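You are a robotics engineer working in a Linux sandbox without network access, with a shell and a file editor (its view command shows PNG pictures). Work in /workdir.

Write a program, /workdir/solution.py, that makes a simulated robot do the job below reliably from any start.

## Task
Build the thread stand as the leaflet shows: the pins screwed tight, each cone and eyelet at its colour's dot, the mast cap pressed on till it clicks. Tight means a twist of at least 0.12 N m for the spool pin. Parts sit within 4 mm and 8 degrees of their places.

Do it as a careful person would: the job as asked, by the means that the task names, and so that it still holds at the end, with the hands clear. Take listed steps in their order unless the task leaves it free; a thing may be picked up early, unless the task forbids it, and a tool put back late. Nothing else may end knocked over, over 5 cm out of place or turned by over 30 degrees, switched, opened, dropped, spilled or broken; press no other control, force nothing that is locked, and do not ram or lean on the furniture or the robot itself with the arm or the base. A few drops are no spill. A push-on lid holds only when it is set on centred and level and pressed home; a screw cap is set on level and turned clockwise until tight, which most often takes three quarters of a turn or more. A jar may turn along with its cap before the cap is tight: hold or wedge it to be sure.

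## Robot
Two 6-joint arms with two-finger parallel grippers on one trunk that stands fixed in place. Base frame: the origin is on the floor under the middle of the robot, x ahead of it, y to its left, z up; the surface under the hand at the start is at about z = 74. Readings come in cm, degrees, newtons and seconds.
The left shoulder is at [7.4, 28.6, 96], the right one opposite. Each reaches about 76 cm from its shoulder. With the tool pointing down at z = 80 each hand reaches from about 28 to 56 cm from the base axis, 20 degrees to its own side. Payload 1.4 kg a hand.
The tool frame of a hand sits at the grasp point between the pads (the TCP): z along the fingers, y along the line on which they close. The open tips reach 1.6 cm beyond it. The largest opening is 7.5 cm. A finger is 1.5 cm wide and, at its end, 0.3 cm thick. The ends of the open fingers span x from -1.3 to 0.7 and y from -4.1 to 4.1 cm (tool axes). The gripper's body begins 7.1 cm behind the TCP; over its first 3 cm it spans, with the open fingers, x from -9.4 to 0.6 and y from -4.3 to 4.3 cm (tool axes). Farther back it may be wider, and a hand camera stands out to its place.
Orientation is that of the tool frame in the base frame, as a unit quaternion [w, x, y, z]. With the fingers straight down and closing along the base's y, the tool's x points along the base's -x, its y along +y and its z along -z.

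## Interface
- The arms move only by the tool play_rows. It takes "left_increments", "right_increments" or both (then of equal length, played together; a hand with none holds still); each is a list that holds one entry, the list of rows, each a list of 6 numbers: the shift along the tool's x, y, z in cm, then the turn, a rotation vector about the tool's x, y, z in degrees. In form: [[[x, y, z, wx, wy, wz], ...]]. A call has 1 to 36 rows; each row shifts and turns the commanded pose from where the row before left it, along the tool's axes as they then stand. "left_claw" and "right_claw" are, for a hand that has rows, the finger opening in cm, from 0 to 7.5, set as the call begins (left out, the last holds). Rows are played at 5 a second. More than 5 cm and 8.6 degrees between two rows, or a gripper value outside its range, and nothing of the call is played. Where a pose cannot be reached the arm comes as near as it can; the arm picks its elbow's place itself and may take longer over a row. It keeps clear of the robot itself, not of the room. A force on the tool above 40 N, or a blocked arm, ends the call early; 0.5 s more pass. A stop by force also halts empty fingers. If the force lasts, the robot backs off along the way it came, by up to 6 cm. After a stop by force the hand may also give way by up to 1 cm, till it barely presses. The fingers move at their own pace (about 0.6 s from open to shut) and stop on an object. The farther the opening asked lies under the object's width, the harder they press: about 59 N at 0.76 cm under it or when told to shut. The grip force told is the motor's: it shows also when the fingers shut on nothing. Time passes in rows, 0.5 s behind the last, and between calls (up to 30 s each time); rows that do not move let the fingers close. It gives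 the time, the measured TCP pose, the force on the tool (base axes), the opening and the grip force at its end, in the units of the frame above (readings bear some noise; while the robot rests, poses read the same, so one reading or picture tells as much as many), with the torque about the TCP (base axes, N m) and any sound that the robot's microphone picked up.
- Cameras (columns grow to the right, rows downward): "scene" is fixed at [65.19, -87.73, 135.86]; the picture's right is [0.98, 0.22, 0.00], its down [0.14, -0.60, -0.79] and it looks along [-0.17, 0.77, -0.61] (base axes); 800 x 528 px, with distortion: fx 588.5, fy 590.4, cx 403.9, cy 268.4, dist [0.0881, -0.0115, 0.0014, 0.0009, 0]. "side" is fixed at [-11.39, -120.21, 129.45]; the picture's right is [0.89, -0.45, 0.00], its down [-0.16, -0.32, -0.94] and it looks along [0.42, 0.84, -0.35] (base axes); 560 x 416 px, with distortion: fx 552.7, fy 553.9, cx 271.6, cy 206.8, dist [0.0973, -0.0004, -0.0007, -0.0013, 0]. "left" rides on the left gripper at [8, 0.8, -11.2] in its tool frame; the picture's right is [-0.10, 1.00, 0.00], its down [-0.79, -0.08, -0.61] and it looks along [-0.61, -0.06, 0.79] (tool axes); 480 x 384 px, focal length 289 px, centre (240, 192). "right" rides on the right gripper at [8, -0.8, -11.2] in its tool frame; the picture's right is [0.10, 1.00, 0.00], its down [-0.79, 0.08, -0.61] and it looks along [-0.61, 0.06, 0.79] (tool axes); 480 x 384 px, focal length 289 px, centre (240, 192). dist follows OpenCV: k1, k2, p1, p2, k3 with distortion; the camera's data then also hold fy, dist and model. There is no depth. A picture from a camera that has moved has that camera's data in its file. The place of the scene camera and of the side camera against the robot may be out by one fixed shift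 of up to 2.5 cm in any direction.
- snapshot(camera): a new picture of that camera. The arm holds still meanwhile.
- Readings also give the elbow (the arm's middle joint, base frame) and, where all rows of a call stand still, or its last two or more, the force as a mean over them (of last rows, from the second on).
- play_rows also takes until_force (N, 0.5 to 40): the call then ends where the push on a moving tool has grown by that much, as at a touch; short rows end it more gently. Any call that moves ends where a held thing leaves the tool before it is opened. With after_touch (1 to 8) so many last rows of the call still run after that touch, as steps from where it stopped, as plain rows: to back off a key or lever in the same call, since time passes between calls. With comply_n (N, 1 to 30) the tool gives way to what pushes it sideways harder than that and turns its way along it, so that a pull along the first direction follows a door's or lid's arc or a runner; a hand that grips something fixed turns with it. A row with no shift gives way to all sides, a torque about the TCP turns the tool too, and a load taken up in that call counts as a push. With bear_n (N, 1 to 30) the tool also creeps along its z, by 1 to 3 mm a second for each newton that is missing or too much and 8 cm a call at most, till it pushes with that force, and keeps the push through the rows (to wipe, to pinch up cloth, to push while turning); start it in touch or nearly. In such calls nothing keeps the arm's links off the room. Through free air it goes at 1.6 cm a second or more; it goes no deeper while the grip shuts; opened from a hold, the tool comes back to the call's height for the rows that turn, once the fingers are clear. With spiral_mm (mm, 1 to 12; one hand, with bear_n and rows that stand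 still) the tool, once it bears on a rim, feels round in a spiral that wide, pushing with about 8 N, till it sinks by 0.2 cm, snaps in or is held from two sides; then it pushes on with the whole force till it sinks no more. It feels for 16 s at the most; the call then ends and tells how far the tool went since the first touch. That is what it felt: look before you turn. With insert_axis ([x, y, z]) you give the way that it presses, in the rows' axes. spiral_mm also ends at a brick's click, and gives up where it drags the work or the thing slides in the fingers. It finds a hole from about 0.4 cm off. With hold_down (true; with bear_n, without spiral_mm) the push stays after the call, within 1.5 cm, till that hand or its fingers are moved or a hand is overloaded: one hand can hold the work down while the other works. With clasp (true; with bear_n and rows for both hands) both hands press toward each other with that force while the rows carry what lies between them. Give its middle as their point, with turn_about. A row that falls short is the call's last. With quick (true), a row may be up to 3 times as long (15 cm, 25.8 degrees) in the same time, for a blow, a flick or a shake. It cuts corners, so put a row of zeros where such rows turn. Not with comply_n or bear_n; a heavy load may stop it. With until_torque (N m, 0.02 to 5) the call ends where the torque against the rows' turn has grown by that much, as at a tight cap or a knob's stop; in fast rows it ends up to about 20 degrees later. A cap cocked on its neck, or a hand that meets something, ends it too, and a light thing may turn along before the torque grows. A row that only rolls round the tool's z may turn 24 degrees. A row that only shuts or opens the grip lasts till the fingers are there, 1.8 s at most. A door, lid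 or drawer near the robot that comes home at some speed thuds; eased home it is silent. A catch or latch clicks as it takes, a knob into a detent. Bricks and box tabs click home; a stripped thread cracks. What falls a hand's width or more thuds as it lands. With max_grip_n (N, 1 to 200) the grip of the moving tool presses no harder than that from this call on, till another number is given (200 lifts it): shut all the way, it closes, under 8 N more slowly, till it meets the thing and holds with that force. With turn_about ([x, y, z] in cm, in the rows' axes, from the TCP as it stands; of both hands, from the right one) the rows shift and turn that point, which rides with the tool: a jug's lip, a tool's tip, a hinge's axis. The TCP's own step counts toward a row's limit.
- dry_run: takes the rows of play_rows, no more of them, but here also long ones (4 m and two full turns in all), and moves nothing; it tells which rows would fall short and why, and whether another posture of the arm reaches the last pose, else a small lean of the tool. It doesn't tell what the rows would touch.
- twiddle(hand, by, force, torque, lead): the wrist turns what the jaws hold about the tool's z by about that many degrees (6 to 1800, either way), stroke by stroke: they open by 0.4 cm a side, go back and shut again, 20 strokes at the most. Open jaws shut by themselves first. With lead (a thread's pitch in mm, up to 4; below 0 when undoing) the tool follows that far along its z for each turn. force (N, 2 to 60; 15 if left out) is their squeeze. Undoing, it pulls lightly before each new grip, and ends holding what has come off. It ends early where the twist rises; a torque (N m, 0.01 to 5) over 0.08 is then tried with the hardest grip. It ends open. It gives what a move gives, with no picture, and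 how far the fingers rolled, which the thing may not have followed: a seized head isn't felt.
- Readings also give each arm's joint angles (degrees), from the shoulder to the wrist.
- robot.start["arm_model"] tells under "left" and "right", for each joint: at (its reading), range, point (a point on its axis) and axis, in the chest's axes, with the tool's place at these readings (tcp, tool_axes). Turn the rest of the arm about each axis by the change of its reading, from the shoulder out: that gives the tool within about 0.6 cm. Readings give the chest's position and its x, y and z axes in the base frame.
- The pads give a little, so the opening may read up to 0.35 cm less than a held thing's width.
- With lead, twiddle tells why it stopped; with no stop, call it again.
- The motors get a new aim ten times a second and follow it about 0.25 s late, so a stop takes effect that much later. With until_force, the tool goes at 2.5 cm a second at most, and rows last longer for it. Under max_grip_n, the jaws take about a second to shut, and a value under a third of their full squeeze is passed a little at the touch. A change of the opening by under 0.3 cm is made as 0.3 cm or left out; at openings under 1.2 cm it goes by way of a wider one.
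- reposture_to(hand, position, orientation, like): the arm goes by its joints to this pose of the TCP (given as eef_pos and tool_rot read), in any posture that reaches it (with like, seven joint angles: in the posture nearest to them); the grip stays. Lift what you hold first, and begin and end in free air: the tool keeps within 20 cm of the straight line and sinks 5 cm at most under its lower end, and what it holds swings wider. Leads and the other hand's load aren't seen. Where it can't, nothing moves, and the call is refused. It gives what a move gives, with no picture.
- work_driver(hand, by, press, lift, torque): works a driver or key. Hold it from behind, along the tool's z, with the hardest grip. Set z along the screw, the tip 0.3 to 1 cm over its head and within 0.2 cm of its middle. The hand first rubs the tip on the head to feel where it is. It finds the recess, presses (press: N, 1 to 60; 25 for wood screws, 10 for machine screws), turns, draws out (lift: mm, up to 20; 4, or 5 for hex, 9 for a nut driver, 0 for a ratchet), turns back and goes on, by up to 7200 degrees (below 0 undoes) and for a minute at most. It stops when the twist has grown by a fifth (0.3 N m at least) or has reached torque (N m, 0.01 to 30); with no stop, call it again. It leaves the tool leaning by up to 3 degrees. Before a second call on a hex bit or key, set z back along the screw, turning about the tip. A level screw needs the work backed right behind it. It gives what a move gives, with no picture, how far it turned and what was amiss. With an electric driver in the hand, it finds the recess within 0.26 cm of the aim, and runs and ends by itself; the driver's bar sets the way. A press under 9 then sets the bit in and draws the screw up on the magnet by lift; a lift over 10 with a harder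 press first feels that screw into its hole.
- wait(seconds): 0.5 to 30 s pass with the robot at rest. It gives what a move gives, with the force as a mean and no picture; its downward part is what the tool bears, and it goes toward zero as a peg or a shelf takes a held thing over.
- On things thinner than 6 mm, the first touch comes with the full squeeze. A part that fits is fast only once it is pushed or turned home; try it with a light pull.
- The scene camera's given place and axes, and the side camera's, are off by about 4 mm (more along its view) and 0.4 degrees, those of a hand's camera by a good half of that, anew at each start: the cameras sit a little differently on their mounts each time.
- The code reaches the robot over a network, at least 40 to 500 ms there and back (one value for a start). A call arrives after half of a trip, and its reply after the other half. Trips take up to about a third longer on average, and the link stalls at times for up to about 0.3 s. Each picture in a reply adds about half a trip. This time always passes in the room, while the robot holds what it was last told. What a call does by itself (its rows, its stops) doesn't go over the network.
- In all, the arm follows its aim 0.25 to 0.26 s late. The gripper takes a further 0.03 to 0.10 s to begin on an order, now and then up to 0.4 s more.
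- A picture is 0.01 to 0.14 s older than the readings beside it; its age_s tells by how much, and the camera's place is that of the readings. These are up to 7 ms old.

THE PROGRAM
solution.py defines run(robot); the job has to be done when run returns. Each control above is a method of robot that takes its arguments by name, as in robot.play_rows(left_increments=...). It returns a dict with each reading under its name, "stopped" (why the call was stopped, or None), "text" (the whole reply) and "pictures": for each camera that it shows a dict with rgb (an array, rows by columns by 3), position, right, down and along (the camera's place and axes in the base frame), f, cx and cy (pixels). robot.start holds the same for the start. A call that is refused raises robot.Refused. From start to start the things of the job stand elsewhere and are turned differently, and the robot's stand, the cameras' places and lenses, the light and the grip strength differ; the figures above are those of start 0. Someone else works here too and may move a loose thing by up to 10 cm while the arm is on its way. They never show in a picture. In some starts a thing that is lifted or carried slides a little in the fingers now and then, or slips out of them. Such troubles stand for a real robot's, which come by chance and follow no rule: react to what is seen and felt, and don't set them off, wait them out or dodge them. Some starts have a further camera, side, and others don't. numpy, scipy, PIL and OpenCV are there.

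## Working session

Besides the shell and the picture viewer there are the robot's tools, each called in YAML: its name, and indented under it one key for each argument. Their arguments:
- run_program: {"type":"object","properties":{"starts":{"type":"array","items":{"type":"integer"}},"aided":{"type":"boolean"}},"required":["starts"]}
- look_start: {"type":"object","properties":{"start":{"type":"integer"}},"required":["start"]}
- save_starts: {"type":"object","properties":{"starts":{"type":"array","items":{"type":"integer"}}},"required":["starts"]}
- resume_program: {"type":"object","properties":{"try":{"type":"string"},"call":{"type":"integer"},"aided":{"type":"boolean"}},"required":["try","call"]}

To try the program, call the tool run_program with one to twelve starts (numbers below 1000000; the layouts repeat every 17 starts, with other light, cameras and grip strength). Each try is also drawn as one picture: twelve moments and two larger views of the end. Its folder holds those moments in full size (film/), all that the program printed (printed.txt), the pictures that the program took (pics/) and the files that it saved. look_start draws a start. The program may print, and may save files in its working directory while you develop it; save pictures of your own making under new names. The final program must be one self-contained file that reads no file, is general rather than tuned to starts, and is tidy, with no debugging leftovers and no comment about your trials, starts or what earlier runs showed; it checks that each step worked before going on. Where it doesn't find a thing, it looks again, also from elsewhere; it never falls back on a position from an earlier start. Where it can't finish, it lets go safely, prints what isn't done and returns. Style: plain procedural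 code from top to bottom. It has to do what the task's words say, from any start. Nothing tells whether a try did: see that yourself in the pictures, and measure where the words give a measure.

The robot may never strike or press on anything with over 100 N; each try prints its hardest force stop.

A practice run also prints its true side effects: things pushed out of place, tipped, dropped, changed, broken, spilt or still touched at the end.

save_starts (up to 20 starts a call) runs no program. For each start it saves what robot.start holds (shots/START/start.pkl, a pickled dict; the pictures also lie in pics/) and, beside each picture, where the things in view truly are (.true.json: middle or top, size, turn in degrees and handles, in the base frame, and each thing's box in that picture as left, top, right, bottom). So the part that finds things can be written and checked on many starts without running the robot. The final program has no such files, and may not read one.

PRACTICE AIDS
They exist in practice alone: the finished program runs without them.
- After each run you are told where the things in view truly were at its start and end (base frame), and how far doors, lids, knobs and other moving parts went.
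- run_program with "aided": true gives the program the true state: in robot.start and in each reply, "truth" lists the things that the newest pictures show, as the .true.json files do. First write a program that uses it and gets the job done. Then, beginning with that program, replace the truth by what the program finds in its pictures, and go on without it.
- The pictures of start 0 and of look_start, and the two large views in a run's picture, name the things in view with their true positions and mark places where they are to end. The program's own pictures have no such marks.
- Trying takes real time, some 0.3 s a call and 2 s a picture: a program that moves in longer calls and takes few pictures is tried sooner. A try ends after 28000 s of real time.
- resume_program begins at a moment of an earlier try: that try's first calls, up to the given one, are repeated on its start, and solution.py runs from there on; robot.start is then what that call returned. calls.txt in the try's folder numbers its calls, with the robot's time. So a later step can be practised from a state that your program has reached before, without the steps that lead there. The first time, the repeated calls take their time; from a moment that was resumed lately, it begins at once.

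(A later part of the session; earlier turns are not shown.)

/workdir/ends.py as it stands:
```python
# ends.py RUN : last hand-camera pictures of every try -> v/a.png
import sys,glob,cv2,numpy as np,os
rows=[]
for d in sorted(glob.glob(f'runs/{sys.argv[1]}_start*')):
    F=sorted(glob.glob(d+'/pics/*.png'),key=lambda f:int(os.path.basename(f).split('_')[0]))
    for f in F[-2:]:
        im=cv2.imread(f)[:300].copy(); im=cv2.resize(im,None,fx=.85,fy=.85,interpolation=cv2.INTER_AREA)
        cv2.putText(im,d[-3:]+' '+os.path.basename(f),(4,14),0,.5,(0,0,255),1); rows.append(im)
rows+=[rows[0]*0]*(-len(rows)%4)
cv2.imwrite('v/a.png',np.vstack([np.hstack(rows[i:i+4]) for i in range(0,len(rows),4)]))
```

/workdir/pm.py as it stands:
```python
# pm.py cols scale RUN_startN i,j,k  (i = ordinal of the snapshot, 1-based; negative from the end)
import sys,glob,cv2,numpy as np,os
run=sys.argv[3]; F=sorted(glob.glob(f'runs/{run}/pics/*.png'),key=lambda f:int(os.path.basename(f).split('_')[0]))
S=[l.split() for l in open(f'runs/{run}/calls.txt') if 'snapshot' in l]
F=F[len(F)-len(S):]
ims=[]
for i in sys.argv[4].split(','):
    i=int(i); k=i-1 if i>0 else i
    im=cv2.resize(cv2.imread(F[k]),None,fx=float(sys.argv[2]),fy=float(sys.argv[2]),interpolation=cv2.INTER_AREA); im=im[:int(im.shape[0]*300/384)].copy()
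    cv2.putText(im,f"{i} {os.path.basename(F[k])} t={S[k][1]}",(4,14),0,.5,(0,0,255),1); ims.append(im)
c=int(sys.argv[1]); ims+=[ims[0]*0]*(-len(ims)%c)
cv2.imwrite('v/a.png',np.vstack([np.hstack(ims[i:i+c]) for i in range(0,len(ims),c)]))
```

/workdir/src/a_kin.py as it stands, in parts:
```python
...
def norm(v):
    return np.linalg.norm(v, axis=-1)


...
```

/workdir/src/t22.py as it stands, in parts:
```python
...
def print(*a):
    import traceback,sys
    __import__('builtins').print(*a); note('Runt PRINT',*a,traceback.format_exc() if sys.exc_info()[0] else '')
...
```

View /workdir/v/a.png

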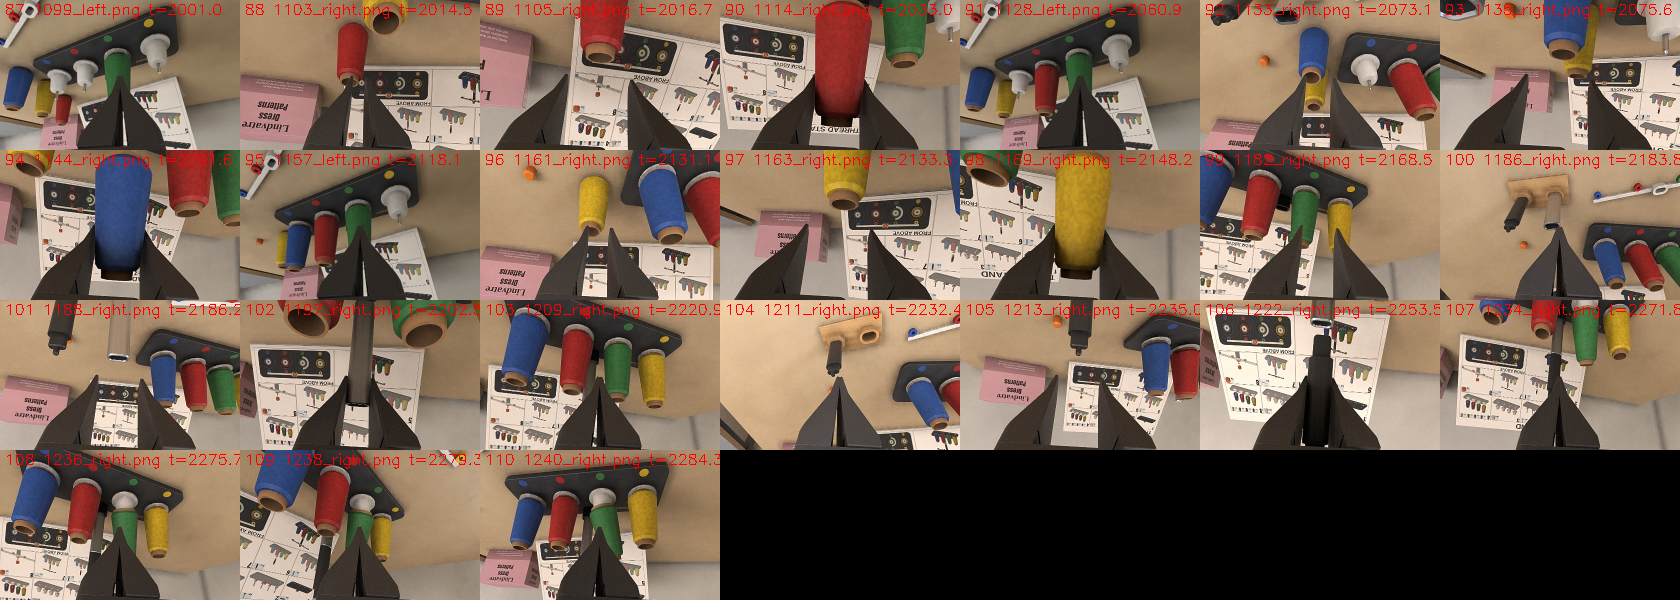

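run_program:
  starts: [184,185,186,187,188,189,190,191]
  aided: false

```text
start 184: the program ran to its end; ended at 2012 s after 1053 calls; force stops 0; side effects: none; picture: runs/063_start184/film.png
truly, at the start (base frame, cm): thread stand base middle [54.0, -11.6, 76.2], turned 87.0 degrees; cone holder middle [30.9, 28.4, 76.2], turned -106.0 degrees; thread cone middle [65.5, -42.3, 79.5], turned -49.0 degrees; cone holder middle [48.5, 25.2, 76.2], turned -176.0 degrees; thread cone middle [58.2, -52.5, 79.5], turned 3.0 degrees; cone holder middle [64.0, 18.8, 76.2], turned -139.0 degrees; thread cone middle [54.7, -39.6, 79.5], turned 140.0 degrees; cone holder middle [39.1, 16.4, 76.2], turned 46.0 degrees; thread cone middle [40.4, -38.3, 79.5], turned 92.0 degrees; mast tube middle [39.5, -50.0, 81.0], turned -96.0 degrees; mast extension middle [38.8, -56.4, 81.1], turned -96.0 degrees; thread guide middle [35.2, -19.2, 74.7], turned -97.0 degrees; spool pin middle [41.3, 2.4, 74.7], turned -35.0 degrees; spool pin middle [29.1, 0.1, 74.7], turned -159.0 degrees; spool pin middle [29.8, 15.9, 74.7], turned -66.0 degrees; spool pin middle [54.4, 15.9, 74.7], turned -68.0 degrees
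truly, at the end (base frame, cm): thread stand base middle [53.1, -11.5, 76.2], turned 88.0 degrees; cone holder middle [53.7, -15.6, 79.2], turned -154.0 degrees; thread cone middle [53.5, -23.6, 82.8], turned -34.0 degrees; cone holder middle [54.1, -7.6, 79.2], turned 152.0 degrees; thread cone middle [53.8, -15.6, 82.8], turned 45.0 degrees; cone holder middle [54.3, 0.5, 79.2], turned -156.0 degrees; thread cone middle [54.1, -7.5, 82.8], turned 165.0 degrees; cone holder middle [53.5, -23.5, 79.2], turned 0.0 degrees; thread cone middle [54.3, 0.6, 82.8], turned 133.0 degrees; mast tube middle [48.7, -11.4, 81.8], turned 88.0 degrees; mast extension middle [48.7, -11.3, 92.0], turned 88.0 degrees; thread guide middle [49.1, -11.4, 96.8], turned 88.0 degrees; spool pin middle [53.4, -23.5, 79.6], turned -175.0 degrees; spool pin middle [53.7, -15.6, 79.6], turned 102.0 degrees; spool pin middle [54.3, 0.4, 79.6], turned -162.0 degrees; spool pin middle [54.0, -7.6, 79.6], turned 160.0 degrees
The thread stand is built.

start 185: the program ran to its end; ended at 1776 s after 913 calls; force stops 0; side effects: none; picture: runs/063_start185/film.png
truly, at the start (base frame, cm): thread stand base middle [47.2, 0.0, 76.2], turned -91.0 degrees; cone holder middle [61.5, -10.2, 76.2], turned -152.0 degrees; thread cone middle [57.4, -45.2, 79.5], turned 27.0 degrees; cone holder middle [28.7, 16.1, 76.2], turned 18.0 degrees; thread cone middle [45.6, -37.9, 79.5], turned -11.0 degrees; cone holder middle [42.3, 48.1, 76.2], turned 10.0 degrees; thread cone middle [72.4, -28.5, 79.5], turned 56.0 degrees; cone holder middle [54.6, 32.9, 76.2], turned 2.0 degrees; thread cone middle [41.5, -23.0, 79.5], turned 24.0 degrees; mast tube middle [33.2,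 -34.0, 81.0], turned -119.0 degrees; mast extension middle [30.2, -39.6, 81.1], turned -119.0 degrees; thread guide middle [31.7, -1.7, 74.7], turned -63.0 degrees; spool pin middle [49.5, 21.3, 74.7], turned 157.0 degrees; spool pin middle [38.9, 22.5, 74.7], turned -146.0 degrees; spool pin middle [29.5, 22.9, 78.0], turned -109.0 degrees; spool pin middle [37.4, 31.0, 74.7], turned 50.0 degrees
truly, at the end (base frame, cm): thread stand base middle [47.0, 0.0, 76.2], turned -91.0 degrees; cone holder middle [46.1, -12.0, 79.2], turned -156.0 degrees; thread cone middle [46.3, 12.0, 82.8], turned 99.0 degrees; cone holder middle [46.2, -4.0, 79.2], turned -12.0 degrees; thread cone middle [46.1, 4.0, 82.8], turned 129.0 degrees; cone holder middle [46.3, 12.0, 79.2], turned -25.0 degrees; thread cone middle [46.2, -3.9, 82.8], turned 71.0 degrees; cone holder middle [46.2, 4.0, 79.2], turned -27.0 degrees; thread cone middle [46.2, -12.0, 82.8], turned 39.0 degrees; mast tube middle [51.4, -0.1, 81.8], turned -91.0 degrees; mast extension middle [51.4, -0.1, 92.0], turned -91.0 degrees; thread guide middle [50.9, -0.1, 96.8], turned -91.0 degrees; spool pin middle [46.3, 12.0, 79.6], turned 55.0 degrees; spool pin middle [46.0, -12.0, 79.6], turned -171.0 degrees; spool pin middle [46.1, -4.0, 79.6], turned -148.0 degrees; mast cap middle [51.4, -0.1, 98.5], turned -33.0 degrees
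The thread stand is built.

start 186: the program ran to its end; ended at 1725 s after 941 calls; force stops 0; side effects: none; picture: runs/063_start186/film.png
truly, at the start (base frame, cm): thread stand base middle [45.5, -16.2, 76.2], turned -106.0 degrees; cone holder middle [48.7, 20.3, 76.2], turned 12.0 degrees; thread cone middle [66.2, -56.2, 79.5], turned 21.0 degrees; cone holder middle [62.3, 3.5, 76.2], turned 123.0 degrees; thread cone middle [49.3, -49.6, 79.5], turned -11.0 degrees; cone holder middle [49.8, 8.5, 76.2], turned 8.0 degrees; thread cone middle [61.3, -34.9, 79.5], turned -92.0 degrees; cone holder middle [40.4, 34.7, 76.2], turned 117.0 degrees; thread cone middle [42.2, -40.4, 79.5], turned 112.0 degrees; mast tube middle [33.6, -48.9, 81.0], turned -92.0 degrees; mast extension middle [33.5, -55.2, 81.1], turned -92.0 degrees; thread guide middle [25.9, -25.8, 74.7], turned -93.0 degrees; spool pin middle [28.5, -1.3, 74.7], turned 68.0 degrees; spool pin middle [31.7, 8.5, 74.7], turned -41.0 degrees; spool pin middle [39.1, 14.9, 74.7], turned 53.0 degrees; spool pin middle [28.5, 17.9, 74.7], turned -23.0 degrees
truly, at the end (base frame, cm): thread stand base middle [45.5, -16.2, 76.2], turned -106.0 degrees; cone holder middle [48.0, -4.4, 79.2], turned -18.0 degrees; thread cone middle [48.0, -4.3, 82.8], turned 95.0 degrees; cone holder middle [41.5, -27.6, 79.2], turned 62.0 degrees; thread cone middle [45.8, -12.1, 82.8], turned 6.0 degrees; cone holder middle [45.8, -12.1, 79.2], turned -9.0 degrees; thread cone middle [43.7, -20.0, 82.8], turned -78.0 degrees; cone holder middle [43.7, -19.9, 79.2], turned 72.0 degrees; thread cone middle [41.6, -27.6, 82.8], turned 126.0 degrees; mast tube middle [49.7,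 -17.4, 81.8], turned 75.0 degrees; mast extension middle [49.7, -17.4, 92.0], turned 74.0 degrees; thread guide middle [49.3, -17.3, 96.8], turned -106.0 degrees; spool pin middle [45.8, -12.1, 79.6], turned 120.0 degrees; spool pin middle [48.0, -4.4, 79.6], turned -118.0 degrees; spool pin middle [41.4, -27.5, 79.6], turned 95.0 degrees; spool pin middle [43.6, -19.8, 79.6], turned 108.0 degrees
The thread stand is built.

start 187: the program ran to its end; ended at 1783 s after 1036 calls; force stops 0; side effects: none; picture: runs/063_start187/film.png
truly, at the start (base frame, cm): thread stand base middle [58.2, -10.9, 76.2], turned 71.0 degrees; cone holder middle [37.8, 31.8, 76.2], turned -94.0 degrees; thread cone middle [60.1, -53.2, 79.5], turned 54.0 degrees; cone holder middle [32.2, 10.8, 76.2], turned -100.0 degrees; thread cone middle [46.3, -50.6, 79.5], turned 136.0 degrees; cone holder middle [48.8, 24.2, 76.2], turned 138.0 degrees; thread cone middle [61.6, -34.1, 79.5], turned -16.0 degrees; cone holder middle [35.9, 0.9, 76.2], turned -5.0 degrees; thread cone middle [57.5, -42.8, 79.5], turned -113.0 degrees; mast tube middle [35.7, -39.7, 81.0], turned -91.0 degrees; mast extension middle [35.6, -46.1, 81.1], turned -91.0 degrees; thread guide middle [35.0, -18.6, 74.7], turned -98.0 degrees; spool pin middle [42.5, -7.6, 74.7], turned 118.0 degrees; spool pin middle [41.0, 14.3, 74.7], turned 31.0 degrees; spool pin middle [52.2, 12.7, 74.7], turned 92.0 degrees; spool pin middle [35.7, 22.8, 74.7], turned -118.0 degrees
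truly, at the end (base frame, cm): thread stand base middle [52.3, -12.4, 76.2], turned 77.0 degrees; cone holder middle [55.7, -1.0, 79.2], turned -123.0 degrees; thread cone middle [50.6, -24.4, 82.8], turned 87.0 degrees; cone holder middle [52.2, -16.6, 79.2], turned -145.0 degrees; thread cone middle [52.3, -16.6, 82.8], turned 153.0 degrees; cone holder middle [54.0, -8.7, 79.2], turned 99.0 degrees; thread cone middle [54.1, -8.8, 82.8], turned 2.0 degrees; cone holder middle [50.5, -24.3, 79.2], turned -48.0 degrees; thread cone middle [55.7, -1.0, 82.8], turned -67.0 degrees; mast tube middle [48.0, -11.5, 81.8], turned 77.0 degrees; mast extension middle [48.0, -11.5, 92.0], turned 77.0 degrees; thread guide middle [48.4, -11.5, 96.8], turned 78.0 degrees; spool pin middle [55.7, -0.9, 79.6], turned 95.0 degrees; spool pin middle [50.4, -24.3, 79.6], turned 162.0 degrees; spool pin middle [53.9, -8.7, 79.6], turned 48.0 degrees; spool pin middle [52.2, -16.5, 79.6], turned 116.0 degrees
The thread stand is built.

start 188: the program ran to its end; ended at 2221 s after 1197 calls; force stops 0; side effects: none; picture: runs/063_start188/film.png
truly, at the start (base frame, cm): thread stand base middle [58.3, -14.3, 76.2], turned 103.0 degrees; cone holder middle [50.9, 23.1, 76.2], turned 5.0 degrees; thread cone middle [57.3, -62.2, 79.5], turned 98.0 degrees; cone holder middle [32.5, -0.3, 76.2], turned 16.0 degrees; thread cone middle [41.9, -55.0, 79.5], turned -34.0 degrees; cone holder middle [43.1, 18.2, 76.2], turned 3.0 degrees; thread cone middle [58.8, -38.1, 79.5], turned -119.0 degrees; cone holder middle [71.9, 12.1, 76.2], turned 89.0 degrees; thread cone middle [49.4, -43.6, 79.5], turned -57.0 degrees; mast tube middle [39.1,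 -36.1, 81.0], turned -106.0 degrees; mast extension middle [37.4, -42.3, 81.1], turned -106.0 degrees; thread guide middle [39.4, -15.5, 74.7], turned -90.0 degrees; spool pin middle [41.1, 4.2, 74.7], turned -113.0 degrees; spool pin middle [36.4, 9.5, 74.7], turned -52.0 degrees; spool pin middle [31.9, 15.4, 74.7], turned -20.0 degrees; spool pin middle [37.0, 29.3, 74.7], turned 168.0 degrees
truly, at the end (base frame, cm): thread stand base middle [57.8, -14.3, 76.2], turned 103.0 degrees; cone holder middle [57.6, -10.2, 79.2], turned -11.0 degrees; thread cone middle [61.5, -25.8, 82.8], turned 127.0 degrees; cone holder middle [61.4, -25.8, 79.2], turned -34.0 degrees; thread cone middle [59.6, -18.0, 82.8], turned 19.0 degrees; cone holder middle [59.6, -18.0, 79.2], turned -37.0 degrees; thread cone middle [57.6, -10.2, 82.8], turned -87.0 degrees; cone holder middle [55.8, -2.4, 79.2], turned 71.0 degrees; thread cone middle [55.9, -2.3, 82.8], turned -45.0 degrees; mast tube middle [53.5, -15.3, 81.8], turned -77.0 degrees; mast extension middle [53.5, -15.3, 92.0], turned -76.0 degrees; thread guide middle [54.0, -15.2, 96.8], turned 103.0 degrees; spool pin middle [57.7, -10.2, 79.6], turned 160.0 degrees; spool pin middle [55.9, -2.4, 79.6], turned -91.0 degrees; spool pin middle [61.3, -25.8, 79.6], turned 133.0 degrees; spool pin middle [59.5, -18.0, 79.6], turned 49.0 degrees
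The thread stand is built.

start 189: the program ran to its end; ended at 1991 s after 1059 calls; force stops 0; side effects: none; picture: runs/063_start189/film.png
truly, at the start (base frame, cm): thread stand base middle [54.5, -8.5, 76.2], turned -81.0 degrees; cone holder middle [37.6, 20.9, 76.2], turned -60.0 degrees; thread cone middle [56.2, -45.7, 79.5], turned -140.0 degrees; cone holder middle [49.5, 21.2, 76.2], turned 3.0 degrees; thread cone middle [38.7, -42.9, 79.5], turned -98.0 degrees; cone holder middle [29.8, 39.0, 76.2], turned -5.0 degrees; thread cone middle [70.0, -34.8, 79.5], turned -19.0 degrees; cone holder middle [61.3, 23.7, 76.2], turned -102.0 degrees; thread cone middle [51.9, -31.7, 79.5], turned -40.0 degrees; mast tube middle [28.2, -38.6, 81.0], turned -73.0 degrees; mast extension middle [30.1, -44.7, 81.1], turned -73.0 degrees; thread guide middle [35.3, -8.7, 74.7], turned 87.0 degrees; spool pin middle [29.0, 10.4, 74.7], turned -53.0 degrees; spool pin middle [27.6, 20.8, 74.7], turned -168.0 degrees; spool pin middle [31.3, 32.2, 74.7], turned -175.0 degrees; spool pin middle [47.5, 43.0, 74.7], turned -74.0 degrees
truly, at the end (base frame, cm): thread stand base middle [54.4, -8.5, 76.2], turned -81.0 degrees; cone holder middle [53.0, -4.6, 79.2], turned -102.0 degrees; thread cone middle [51.8, 3.2, 82.8], turned -94.0 degrees; cone holder middle [51.8, 3.2, 79.2], turned -20.0 degrees; thread cone middle [53.1, -4.6, 82.8], turned -72.0 degrees; cone holder middle [55.4, -20.5, 79.2], turned -147.0 degrees; thread cone middle [54.3, -12.6, 82.8], turned 5.0 degrees; cone holder middle [54.2, -12.6, 79.2], turned -154.0 degrees; thread cone middle [55.5, -20.5, 82.8], turned -31.0 degrees; mast tube middle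 [58.7, -7.9, 81.8], turned -81.0 degrees; mast extension middle [58.7, -7.9, 92.0], turned -81.0 degrees; thread guide middle [58.3, -7.9, 96.8], turned -81.0 degrees; spool pin middle [53.0, -4.7, 79.6], turned 134.0 degrees; spool pin middle [55.4, -20.5, 79.6], turned 99.0 degrees; spool pin middle [54.2, -12.6, 79.6], turned 109.0 degrees; spool pin middle [51.8, 3.2, 79.6], turned 160.0 degrees
The cone is not in its seat; looking for it.
The thread stand is built.

start 190: the program ran to its end; ended at 2365 s after 1264 calls; force stops 0; side effects: none; picture: runs/063_start190/film.png
truly, at the start (base frame, cm): thread stand base middle [65.5, -3.3, 76.2], turned -81.0 degrees; cone holder middle [36.9, 10.1, 76.2], turned -92.0 degrees; thread cone middle [70.6, -26.2, 79.5], turned -93.0 degrees; cone holder middle [49.4, 42.5, 76.2], turned -157.0 degrees; thread cone middle [61.5, -44.5, 79.5], turned 35.0 degrees; cone holder middle [63.6, 22.2, 76.2], turned -21.0 degrees; thread cone middle [62.0, -27.0, 79.5], turned -86.0 degrees; cone holder middle [67.9, 41.0, 76.2], turned -46.0 degrees; thread cone middle [50.5, -17.4, 79.5], turned 61.0 degrees; mast tube middle [38.5, -24.7, 81.0], turned -80.0 degrees; mast extension middle [39.6, -31.0, 81.1], turned -80.0 degrees; thread guide middle [42.6, -1.0, 74.7], turned -90.0 degrees; spool pin middle [48.7, 11.8, 74.7], turned 137.0 degrees; spool pin middle [47.1, 20.1, 74.7], turned 37.0 degrees; spool pin middle [40.1, 21.3, 74.7], turned -77.0 degrees; spool pin middle [44.0, 33.1, 74.7], turned -45.0 degrees
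truly, at the end (base frame, cm): thread stand base middle [55.4, -9.0, 76.2], turned -80.0 degrees; cone holder middle [53.9, -5.2, 79.2], turned -111.0 degrees; thread cone middle [52.6, 2.6, 82.8], turned -54.0 degrees; cone holder middle [52.5, 2.6, 79.2], turned 152.0 degrees; thread cone middle [53.9, -5.1, 82.8], turned 74.0 degrees; cone holder middle [55.4, -13.1, 79.2], turned -53.0 degrees; thread cone middle [55.3, -13.2, 82.8], turned -79.0 degrees; cone holder middle [56.8, -21.0, 79.2], turned -113.0 degrees; thread cone middle [56.8, -21.1, 82.8], turned 58.0 degrees; mast tube middle [59.7, -8.2, 81.8], turned -80.0 degrees; mast extension middle [59.7, -8.2, 92.0], turned -80.0 degrees; thread guide middle [59.3, -8.3, 96.8], turned -80.0 degrees; spool pin middle [56.8, -21.0, 79.6], turned -3.0 degrees; spool pin middle [55.3, -13.1, 79.6], turned 132.0 degrees; spool pin middle [53.9, -5.2, 79.6], turned 82.0 degrees; spool pin middle [52.4, 2.6, 79.6], turned 175.0 degrees
The pin is not in the hand; looking for it.
The thread stand is built.

start 191: the program ran to its end; ended at 1881 s after 1098 calls; force stops 0; side effects: none; picture: runs/063_start191/film.png
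truly, at the start (base frame, cm): thread stand base middle [52.1, 2.8, 76.2], turned -84.0 degrees; cone holder middle [53.5, 37.4, 76.2], turned 85.0 degrees; thread cone middle [65.6, -32.5, 79.5], turned 102.0 degrees; cone holder middle [37.8, 38.9, 76.2], turned -44.0 degrees; thread cone middle [44.5, -43.8, 79.5], turned -108.0 degrees; cone holder middle [57.2, 48.5, 76.2], turned -159.0 degrees; thread cone middle [61.5, -22.2, 79.5], turned -80.0 degrees; cone holder middle [63.3, 29.8, 76.2], turned 43.0 degrees; thread cone middle [52.6, -26.1, 79.5], turned 151.0 degrees; mast tube middle [35.9, -31.4, 81.0], turned -90.0 degrees; mast extension middle [35.8, -37.8, 81.1], turned -90.0 degrees; thread guide middle [37.3, -13.6, 74.7], turned 86.0 degrees; spool pin middle [37.6, 19.1, 74.7], turned -91.0 degrees; spool pin middle [28.7, 22.0, 74.7], turned -131.0 degrees; spool pin middle [44.1, 29.3, 74.7], turned 31.0 degrees; spool pin middle [46.1, 43.6, 74.7], turned -97.0 degrees
truly, at the end (base frame, cm): thread stand base middle [52.3, 2.7, 76.2], turned -83.0 degrees; cone holder middle [51.1, 6.6, 79.2], turned 65.0 degrees; thread cone middle [50.1, 14.5, 82.8], turned 65.0 degrees; cone holder middle [50.1, 14.6, 79.2], turned -111.0 degrees; thread cone middle [51.1, 6.6, 82.8], turned -61.0 degrees; cone holder middle [52.0, -1.3, 79.2], turned 147.0 degrees; thread cone middle [52.1, -1.3, 82.8], turned -75.0 degrees; cone holder middle [53.0, -9.3, 79.2], turned -9.0 degrees; thread cone middle [53.1, -9.3, 82.8], turned 172.0 degrees; mast tube middle [56.6, 3.2, 81.8], turned -83.0 degrees; mast extension middle [56.6, 3.3, 92.0], turned -83.0 degrees; thread guide middle [56.2, 3.2, 96.8], turned -83.0 degrees; spool pin middle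 [52.0, -1.3, 79.6], turned 145.0 degrees; spool pin middle [50.1, 14.5, 79.6], turned 165.0 degrees; spool pin middle [52.9, -9.3, 79.6], turned 113.0 degrees; spool pin middle [51.0, 6.6, 79.6], turned 154.0 degrees
The cone is not in its seat; looking for it.
The thread stand is built.
```

```bash
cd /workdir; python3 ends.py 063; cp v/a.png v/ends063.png
cat > off.py <<'E'
import numpy as np
# true end places as printed by the runs: base (x,y,yaw), things on the studs, tube, extension, guide (x,y,yaw)
R={
176:((55.6,-7.6,-91),[(54.7,-19.5),(55.2,4.4),(54.8,-11.6),(55.0,-3.6),(55.0,-3.6),(54.9,-11.6),(55.1,4.4),(54.7,-19.6),(54.8,-11.6),(55.1,4.4),(54.6,-19.6),(54.9,-3.6)],(60.0,-7.7,-91),(60.0,-7.7,-90),(59.6,-7.7,-91)),
177:((47.7,-8.0,-94),[(47.2,-3.9),(47.7,4.0),(46.7,-11.9),(47.3,-3.9),(47.8,4.1),(46.7,-11.8),(46.1,-19.8),(46.1,-19.8),(47.7,4.1),(46.6,-11.9),(46.1,-19.9),(47.2,-3.9)],(52.1,-8.3,87),(52.1,-8.2,86),(51.7,-8.2,-94)),
178:((53.9,-18.1,76),[(51.7,-29.9),(51.8,-29.9),(57.6,-6.6),(53.7,-22.1),(53.7,-22.1),(55.6,-14.3),(55.6,-14.4),(57.6,-6.5),(51.7,-29.9),(55.6,-14.4),(57.6,-6.6),(53.7,-22.2)],(49.6,-17.0,76),(49.6,-17.0,75),(50.0,-17.1,77)),
179:((53.0,-11.0,-90),[(52.1,.9),(52.1,.9),(52.2,-23.0),(52.3,-6.9),(52.2,-15.0),(52.3,-15.0),(52.2,-7.0),(52.3,-23.1),(52.2,-23.0),(52.1,1.0),(52.2,-7.0),(52.2,-15.0)],(57.3,-11.0,-90),(57.4,-11.0,-90),(56.9,-11.0,-90)),
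180:((51.6,-10.1,-96),[(52.1,2.0),(52.2,2.0),(49.6,-22.0),(51.1,-6.0),(51.2,-6.0),(50.4,-14.0),(50.5,-14.0),(49.6,-22.0),(52.1,2.0),(49.6,-21.9),(51.3,-6.0)],(56.0,-10.5,-96),(56.0,-10.5,84),(55.6,-10.5,-95)),
181:((52.7,-11.0,-85),[(52.9,-23.1),(50.8,.9),(50.8,.8),(51.5,-7.1),(51.6,-7.1),(52.3,-15.0),(52.3,-15.1),(53.0,-23.1),(50.8,.9),(51.5,-7.1),(52.2,-15.1),(52.9,-23.1)],(57.0,-10.7,-85),(57.0,-10.6,-85),(56.6,-10.7,-85)),
182:((48.4,-12.8,-156),[(44.5,-13.7),(59.0,-7.1),(51.7,-10.4),(51.7,-10.3),(58.9,-7.1),(44.5,-13.6),(37.2,-17.0),(37.2,-16.9),(59.0,-7.1),(51.7,-10.4),(37.1,-17.0),(44.4,-13.7)],(50.2,-16.8,25),(50.2,-16.8,24),(50.0,-16.4,-156)),
183:((52.7,-11.9,-88),[(52.0,-15.9),(51.6,0),(52.2,-23.9),(51.8,-8.0),(51.6,.1),(52.0,-15.8),(51.8,-7.9),(52.3,-23.9),(52.0,-15.9),(51.8,-7.9),(51.5,.1),(52.3,-23.9)],(57.1,-11.8,-88),(57.1,-11.8,-87),(56.6,-11.8,-88)),
184:((53.1,-11.5,88),[(53.7,-15.6),(53.5,-23.6),(54.1,-7.6),(53.8,-15.6),(54.3,.5),(54.1,-7.5),(53.5,-23.5),(54.3,.6),(53.4,-23.5),(53.7,-15.6),(54.3,.4),(54.0,-7.6)],(48.7,-11.4,88),(48.7,-11.3,88),(49.1,-11.4,88)),
185:((47.0,0,-91),[(46.1,-12),(46.3,12),(46.2,-4),(46.1,4),(46.3,12),(46.2,-3.9),(46.2,4),(46.2,-12),(46.3,12),(46.0,-12),(46.1,-4)],(51.4,-.1,-91),(51.4,-.1,-91),(50.9,-.1,-91)),
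186:((45.5,-16.2,-106),[(48.0,-4.4),(48.0,-4.3),(41.5,-27.6),(45.8,-12.1),(45.8,-12.1),(43.7,-20.0),(43.7,-19.9),(41.6,-27.6),(45.8,-12.1),(48.0,-4.4),(41.4,-27.5),(43.6,-19.8)],(49.7,-17.4,75),(49.7,-17.4,74),(49.3,-17.3,-106)),
187:((52.3,-12.4,77),[(55.7,-1.0),(50.6,-24.4),(52.2,-16.6),(52.3,-16.6),(54.0,-8.7),(54.1,-8.8),(50.5,-24.3),(55.7,-1.0),(55.7,-.9),(50.4,-24.3),(53.9,-8.7),(52.2,-16.5)],(48.0,-11.5,77),(48.0,-11.5,77),(48.4,-11.5,78)),
188:((57.8,-14.3,103),[(57.6,-10.2),(61.5,-25.8),(61.4,-25.8),(59.6,-18.0),(59.6,-18.0),(57.6,-10.2),(55.8,-2.4),(55.9,-2.3),(57.7,-10.2),(55.9,-2.4),(61.3,-25.8),(59.5,-18.0)],(53.5,-15.3,-77),(53.5,-15.3,-76),(54.0,-15.2,103)),
189:((54.4,-8.5,-81),[(53.0,-4.6),(51.8,3.2),(51.8,3.2),(53.1,-4.6),(55.4,-20.5),(54.3,-12.6),(54.2,-12.6),(55.5,-20.5),(53.0,-4.7),(55.4,-20.5),(54.2,-12.6),(51.8,3.2)],(58.7,-7.9,-81),(58.7,-7.9,-81),(58.3,-7.9,-81)),
190:((55.4,-9.0,-80),[(53.9,-5.2),(52.6,2.6),(52.5,2.6),(53.9,-5.1),(55.4,-13.1),(55.3,-13.2),(56.8,-21.0),(56.8,-21.1),(56.8,-21.0),(55.3,-13.1),(53.9,-5.2),(52.4,2.6)],(59.7,-8.2,-80),(59.7,-8.2,-80),(59.3,-8.3,-80)),
191:((52.3,2.7,-83),[(51.1,6.6),(50.1,14.5),(50.1,14.6),(51.1,6.6),(52.0,-1.3),(52.1,-1.3),(53.0,-9.3),(53.1,-9.3),(52.0,-1.3),(50.1,14.5),(52.9,-9.3),(51.0,6.6)],(56.6,3.2,-83),(56.6,3.3,-83),(56.2,3.2,-83)),
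}
S=np.array([(x,-.8) for x in(-12,-4,4,12)])
for k,((x,y,a),P,t,e,g) in R.items():
    c,s=np.cos(np.radians(a)),np.sin(np.radians(a)); L=lambda p:(np.array(p)[...,:2]-[x,y])@np.array([[c,-s],[s,c]])
    d=np.linalg.norm(L(P)[:,None]-S,axis=2).min(1).max()
    m=max(np.linalg.norm(L(t)-[0,4.4]),np.linalg.norm(L(e)-[0,4.4]),np.linalg.norm(L(g)-[0,4.0]))
    w=lambda v,p:abs((v+p/2)%p-p/2)
    cones=L(P)[[1,3,5,7],0].round()
    print(k,'studs %.1f mm'%(10*d),'mast %.1f mm'%(10*m),'turn',max(w(t[2]-a,180),w(e[2]-a,180),w(g[2]-a,360)),'cone order',cones)
E
python3 off.py
for s in 189 191; do grep snapshot runs/063_start$s/calls.txt | awk '{print NR":"$2}' | tail -62 | tr '\n' ' ' | head -c 1200; echo; done
```

```text
176 studs 1.9 mm mast 0.3 mm turn 1.0 cone order [-12.  -4.   4.  12.]
177 studs 1.5 mm mast 1.1 mm turn 1.0 cone order [-12.  -4.   4.  12.]
178 studs 1.5 mm mast 0.5 mm turn 1.0 cone order [-12.  -4.   4.  12.]
179 studs 1.4 mm mast 1.0 mm turn 0.0 cone order [-12.  -4.   4.  12.]
180 studs 1.6 mm mast 0.6 mm turn 1.0 cone order [-12.  -4.   4.  12.]
181 studs 1.0 mm mast 1.2 mm turn 0.0 cone order [-12.  -4.   4.  12.]
182 studs 1.6 mm mast 0.6 mm turn 1.0 cone order [-12.  -4.   4.  12.]
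183 studs 1.3 mm mast 1.1 mm turn 1.0 cone order [-12.  -4.   4.  12.]
184 studs 1.4 mm mast 0.5 mm turn 0.0 cone order [-12.  -4.   4.  12.]
185 studs 2.1 mm mast 1.0 mm turn 0.0 cone order [-12.  -4.   4.  12.]
186 studs 2.0 mm mast 0.5 mm turn 1.0 cone order [-12.  -4.   4.  12.]
187 studs 2.5 mm mast 0.9 mm turn 1.0 cone order [-12.  -4.   4.  12.]
188 studs 2.2 mm mast 1.0 mm turn 1.0 cone order [-12.  -4.   4.  12.]
189 studs 1.4 mm mast 1.0 mm turn 0.0 cone order [-12.  -4.   4.  12.]
190 studs 1.8 mm mast 0.5 mm turn 0.0 cone order [-12.  -4.   4.  12.]
191 studs 1.3 mm mast 0.9 mm turn 0.0 cone order [-12.  -4.   4.  12.]
54:1013.5 55:1027.5 56:1047.5 57:1059.7 58:1256.8 59:1269.6 60:1280.4 61:1299.7 62:1316.3 63:1327.2 64:1354.3 65:1360.0 66:1374.3 67:1394.5 68:1401.5 69:1412.8 70:1431.2 71:1445.6 72:1470.4 73:1485.2 74:1487.0 75:1498.5 76:1521.7 77:1533.0 78:1534.9 79:1549.6 80:1568.1 81:1571.4 82:1575.4 83:1587.1 84:1597.8 85:1622.1 86:1624.0 87:1636.4 88:1653.7 89:1663.2 90:1665.4 91:1680.1 92:1705.5 93:1718.1 94:1719.6 95:1733.1 96:1758.8 97:1777.7 98:1779.8 99:1795.1 100:1803.2 101:1817.3 102:1830.3 103:1833.5 104:1850.3 105:1864.2 106:1878.8 107:1893.2 108:1906.0 109:1918.2 110:1931.2 111:1935.5 112:1943.5 113:1955.7 114:1980.0 115:1984.4 
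68:1261.1 69:1274.3 70:1292.2 71:1305.5 72:1307.0 73:1318.3 74:1340.7 75:1349.5 76:1351.3 77:1366.0 78:1393.8 79:1404.3 80:1405.8 81:1418.1 82:1446.2 83:1456.7 84:1459.0 85:1474.1 86:1476.2 87:1484.8 88:1486.9 89:1496.7 90:1498.7 91:1508.3 92:1517.4 93:1519.5 94:1521.8 95:1531.0 96:1547.6 97:1561.3 98:1563.1 99:1575.4 100:1590.5 101:1602.7 102:1604.8 103:1619.7 104:1627.2 105:1640.4 106:1643.5 107:1646.4 108:1650.8 109:1662.1 110:1664.4 111:1680.1 112:1681.7 113:1691.1 114:1715.5 115:1718.2 116:1741.3 117:1754.7 118:1766.5 119:1778.8 120:1781.1 121:1788.0 122:1794.6 123:1803.2 124:1817.0 125:1821.1 126:1829.6 127:1841.7 128:1871.3 129:1875.4 
```

View /workdir/v/ends063.png

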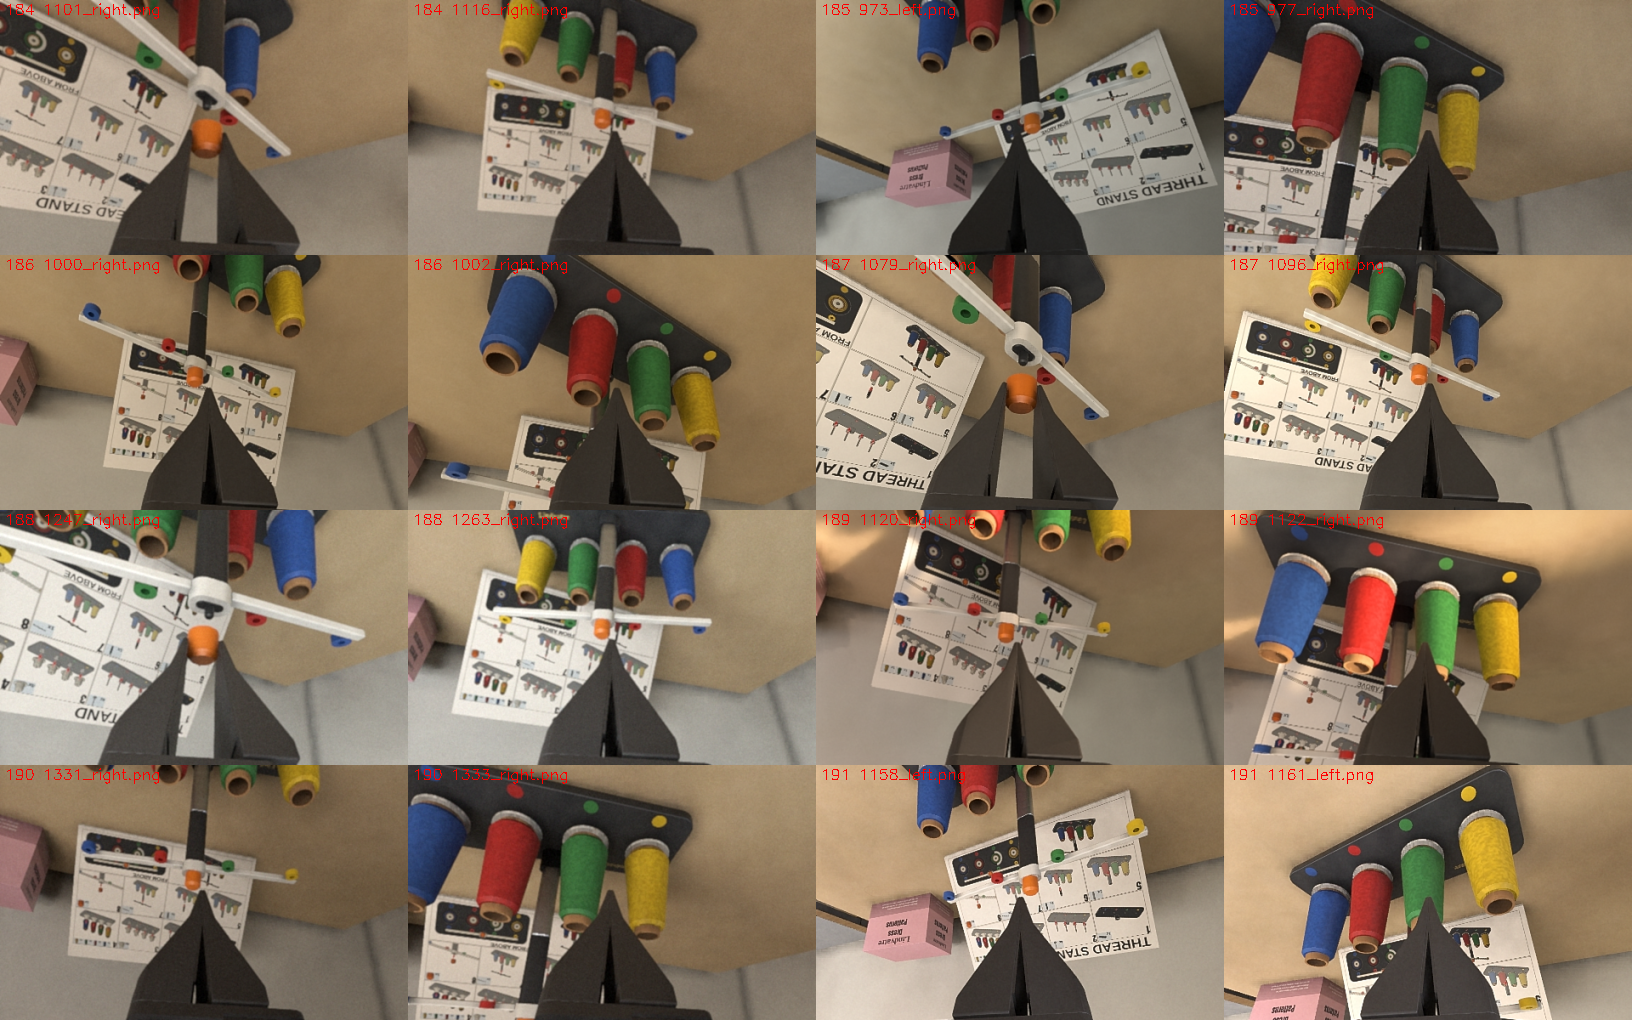

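```bash
cd /workdir && python3 pm.py 6 .56 063_start189 75,76,77,78,79,80,81,82,83,85,87,88 && cp v/a.png v/b1.png && python3 pm.py 6 .56 063_start191 99,100,102,103,104,105,106,107,108,109,111,113 && python3 -c "
import cv2,numpy as np
cv2.imwrite('v/b.png',np.vstack([cv2.imread('v/b1.png'),cv2.imread('v/a.png')]))"
```

```text
(no output)
```

View /workdir/v/b.png

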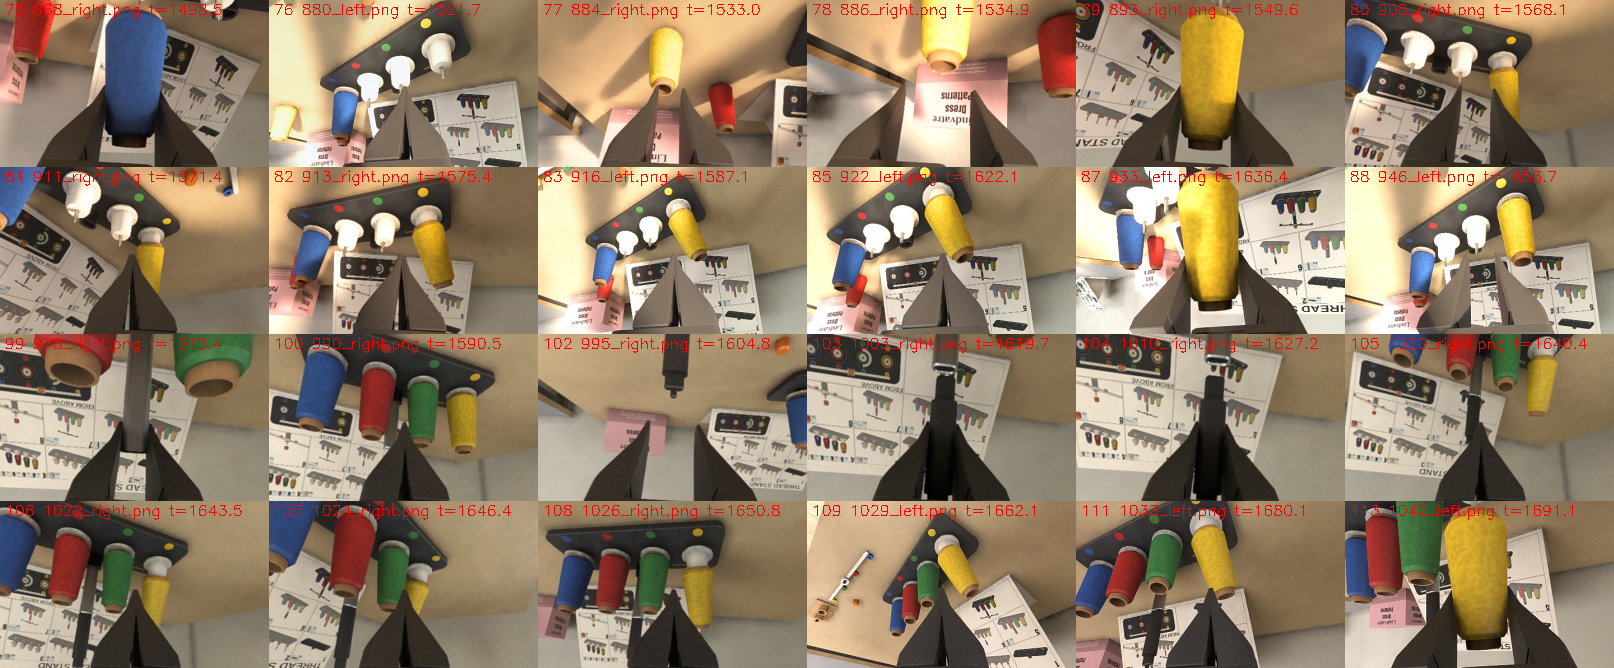

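```bash
cd /workdir && for d in runs/062_start* runs/063_start*; do cmp solution.py $d/solution.py || echo DIFFERS $d; done; echo "compared"; echo "--- leftovers:"; grep -nE "truth|aided|open\(|imwrite|imread|pickle|np\.(load|save)|note\(|report\(|/workdir|TODO|debug|trial|sleep" solution.py | head; echo "--- prints/imports:"; grep -nE "print\(|^import|^from|^class" solution.py | head -20; echo "--- comments:"; grep -oE "# .*" solution.py | grep -v -- '-----' | head -70; echo "--- printed:"; cat runs/06[23]_start*/printed.txt | sort | uniq -c
```

```text
compared
--- leftovers:
--- prints/imports:
6:import cv2
7:import numpy as np
8:from scipy.optimize import least_squares, linear_sum_assignment
9:from scipy.spatial import cKDTree
10:from scipy.spatial.transform import Rotation
1512:    print(f"The {part['kind']} is not in the hand; looking for it.")
2007:    print(f"The {part['kind']} is not in its seat; looking for it.")
2133:                print('Held up:', trouble)
2149:            print('Held up:', trouble)
2155:    print('Not done: ' + ', '.join(left) if left else 'The thread stand is built.')
--- comments:
# Lengths are in cm, angles in degrees, poses are 4 x 4 matrices in the robot's base frame.
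# the robot, its last reply, its calibration and the parts' places
# The readings' errors: six joint offsets, shift and lean of the arm's foot, sag and play of
# the wrist, the camera's shift and turn on its mount, and the sag of the shoulder.
# the very tips may touch the table
# The tilts at which a part can rest, and the turns about its axis that leave it the same.
# The mast's pieces are best held so that the hand's camera sees their foot: not beyond a steepest tilt.
# Where on the base the parts belong, in the leaflet's order.
# For each kind: the height over its seat at which it meets its partner, from which it is lined up,
# and at which to feel whether it goes on.
# from here on these find their seats by their own weight
# Places along, across and over a lying pin's axis: on its rod, tip and nut, then beside, ahead of and behind it.
# Balls round the hand that must keep off the robot's body: the middle in the tool's frame,
# the radius for the pose as read, by which the robot guards itself, and the radius for the true pose.
# fingers shut only when well away
# a fallen one is set on its rim and rocks upright by itself
# a nut doesn't show against the plate
# a straight arm is too stiff
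# it pulls back
# the thread's pitch is a millimetre
# Aims round the place that the picture shows: along the camera's view, in which it tells least, across, and turned.
# bridges the edges of shadows
--- printed:
      3 The cone is not in its seat; looking for it.
      4 The pin is not in the hand; looking for it.
     16 The thread stand is built.
```

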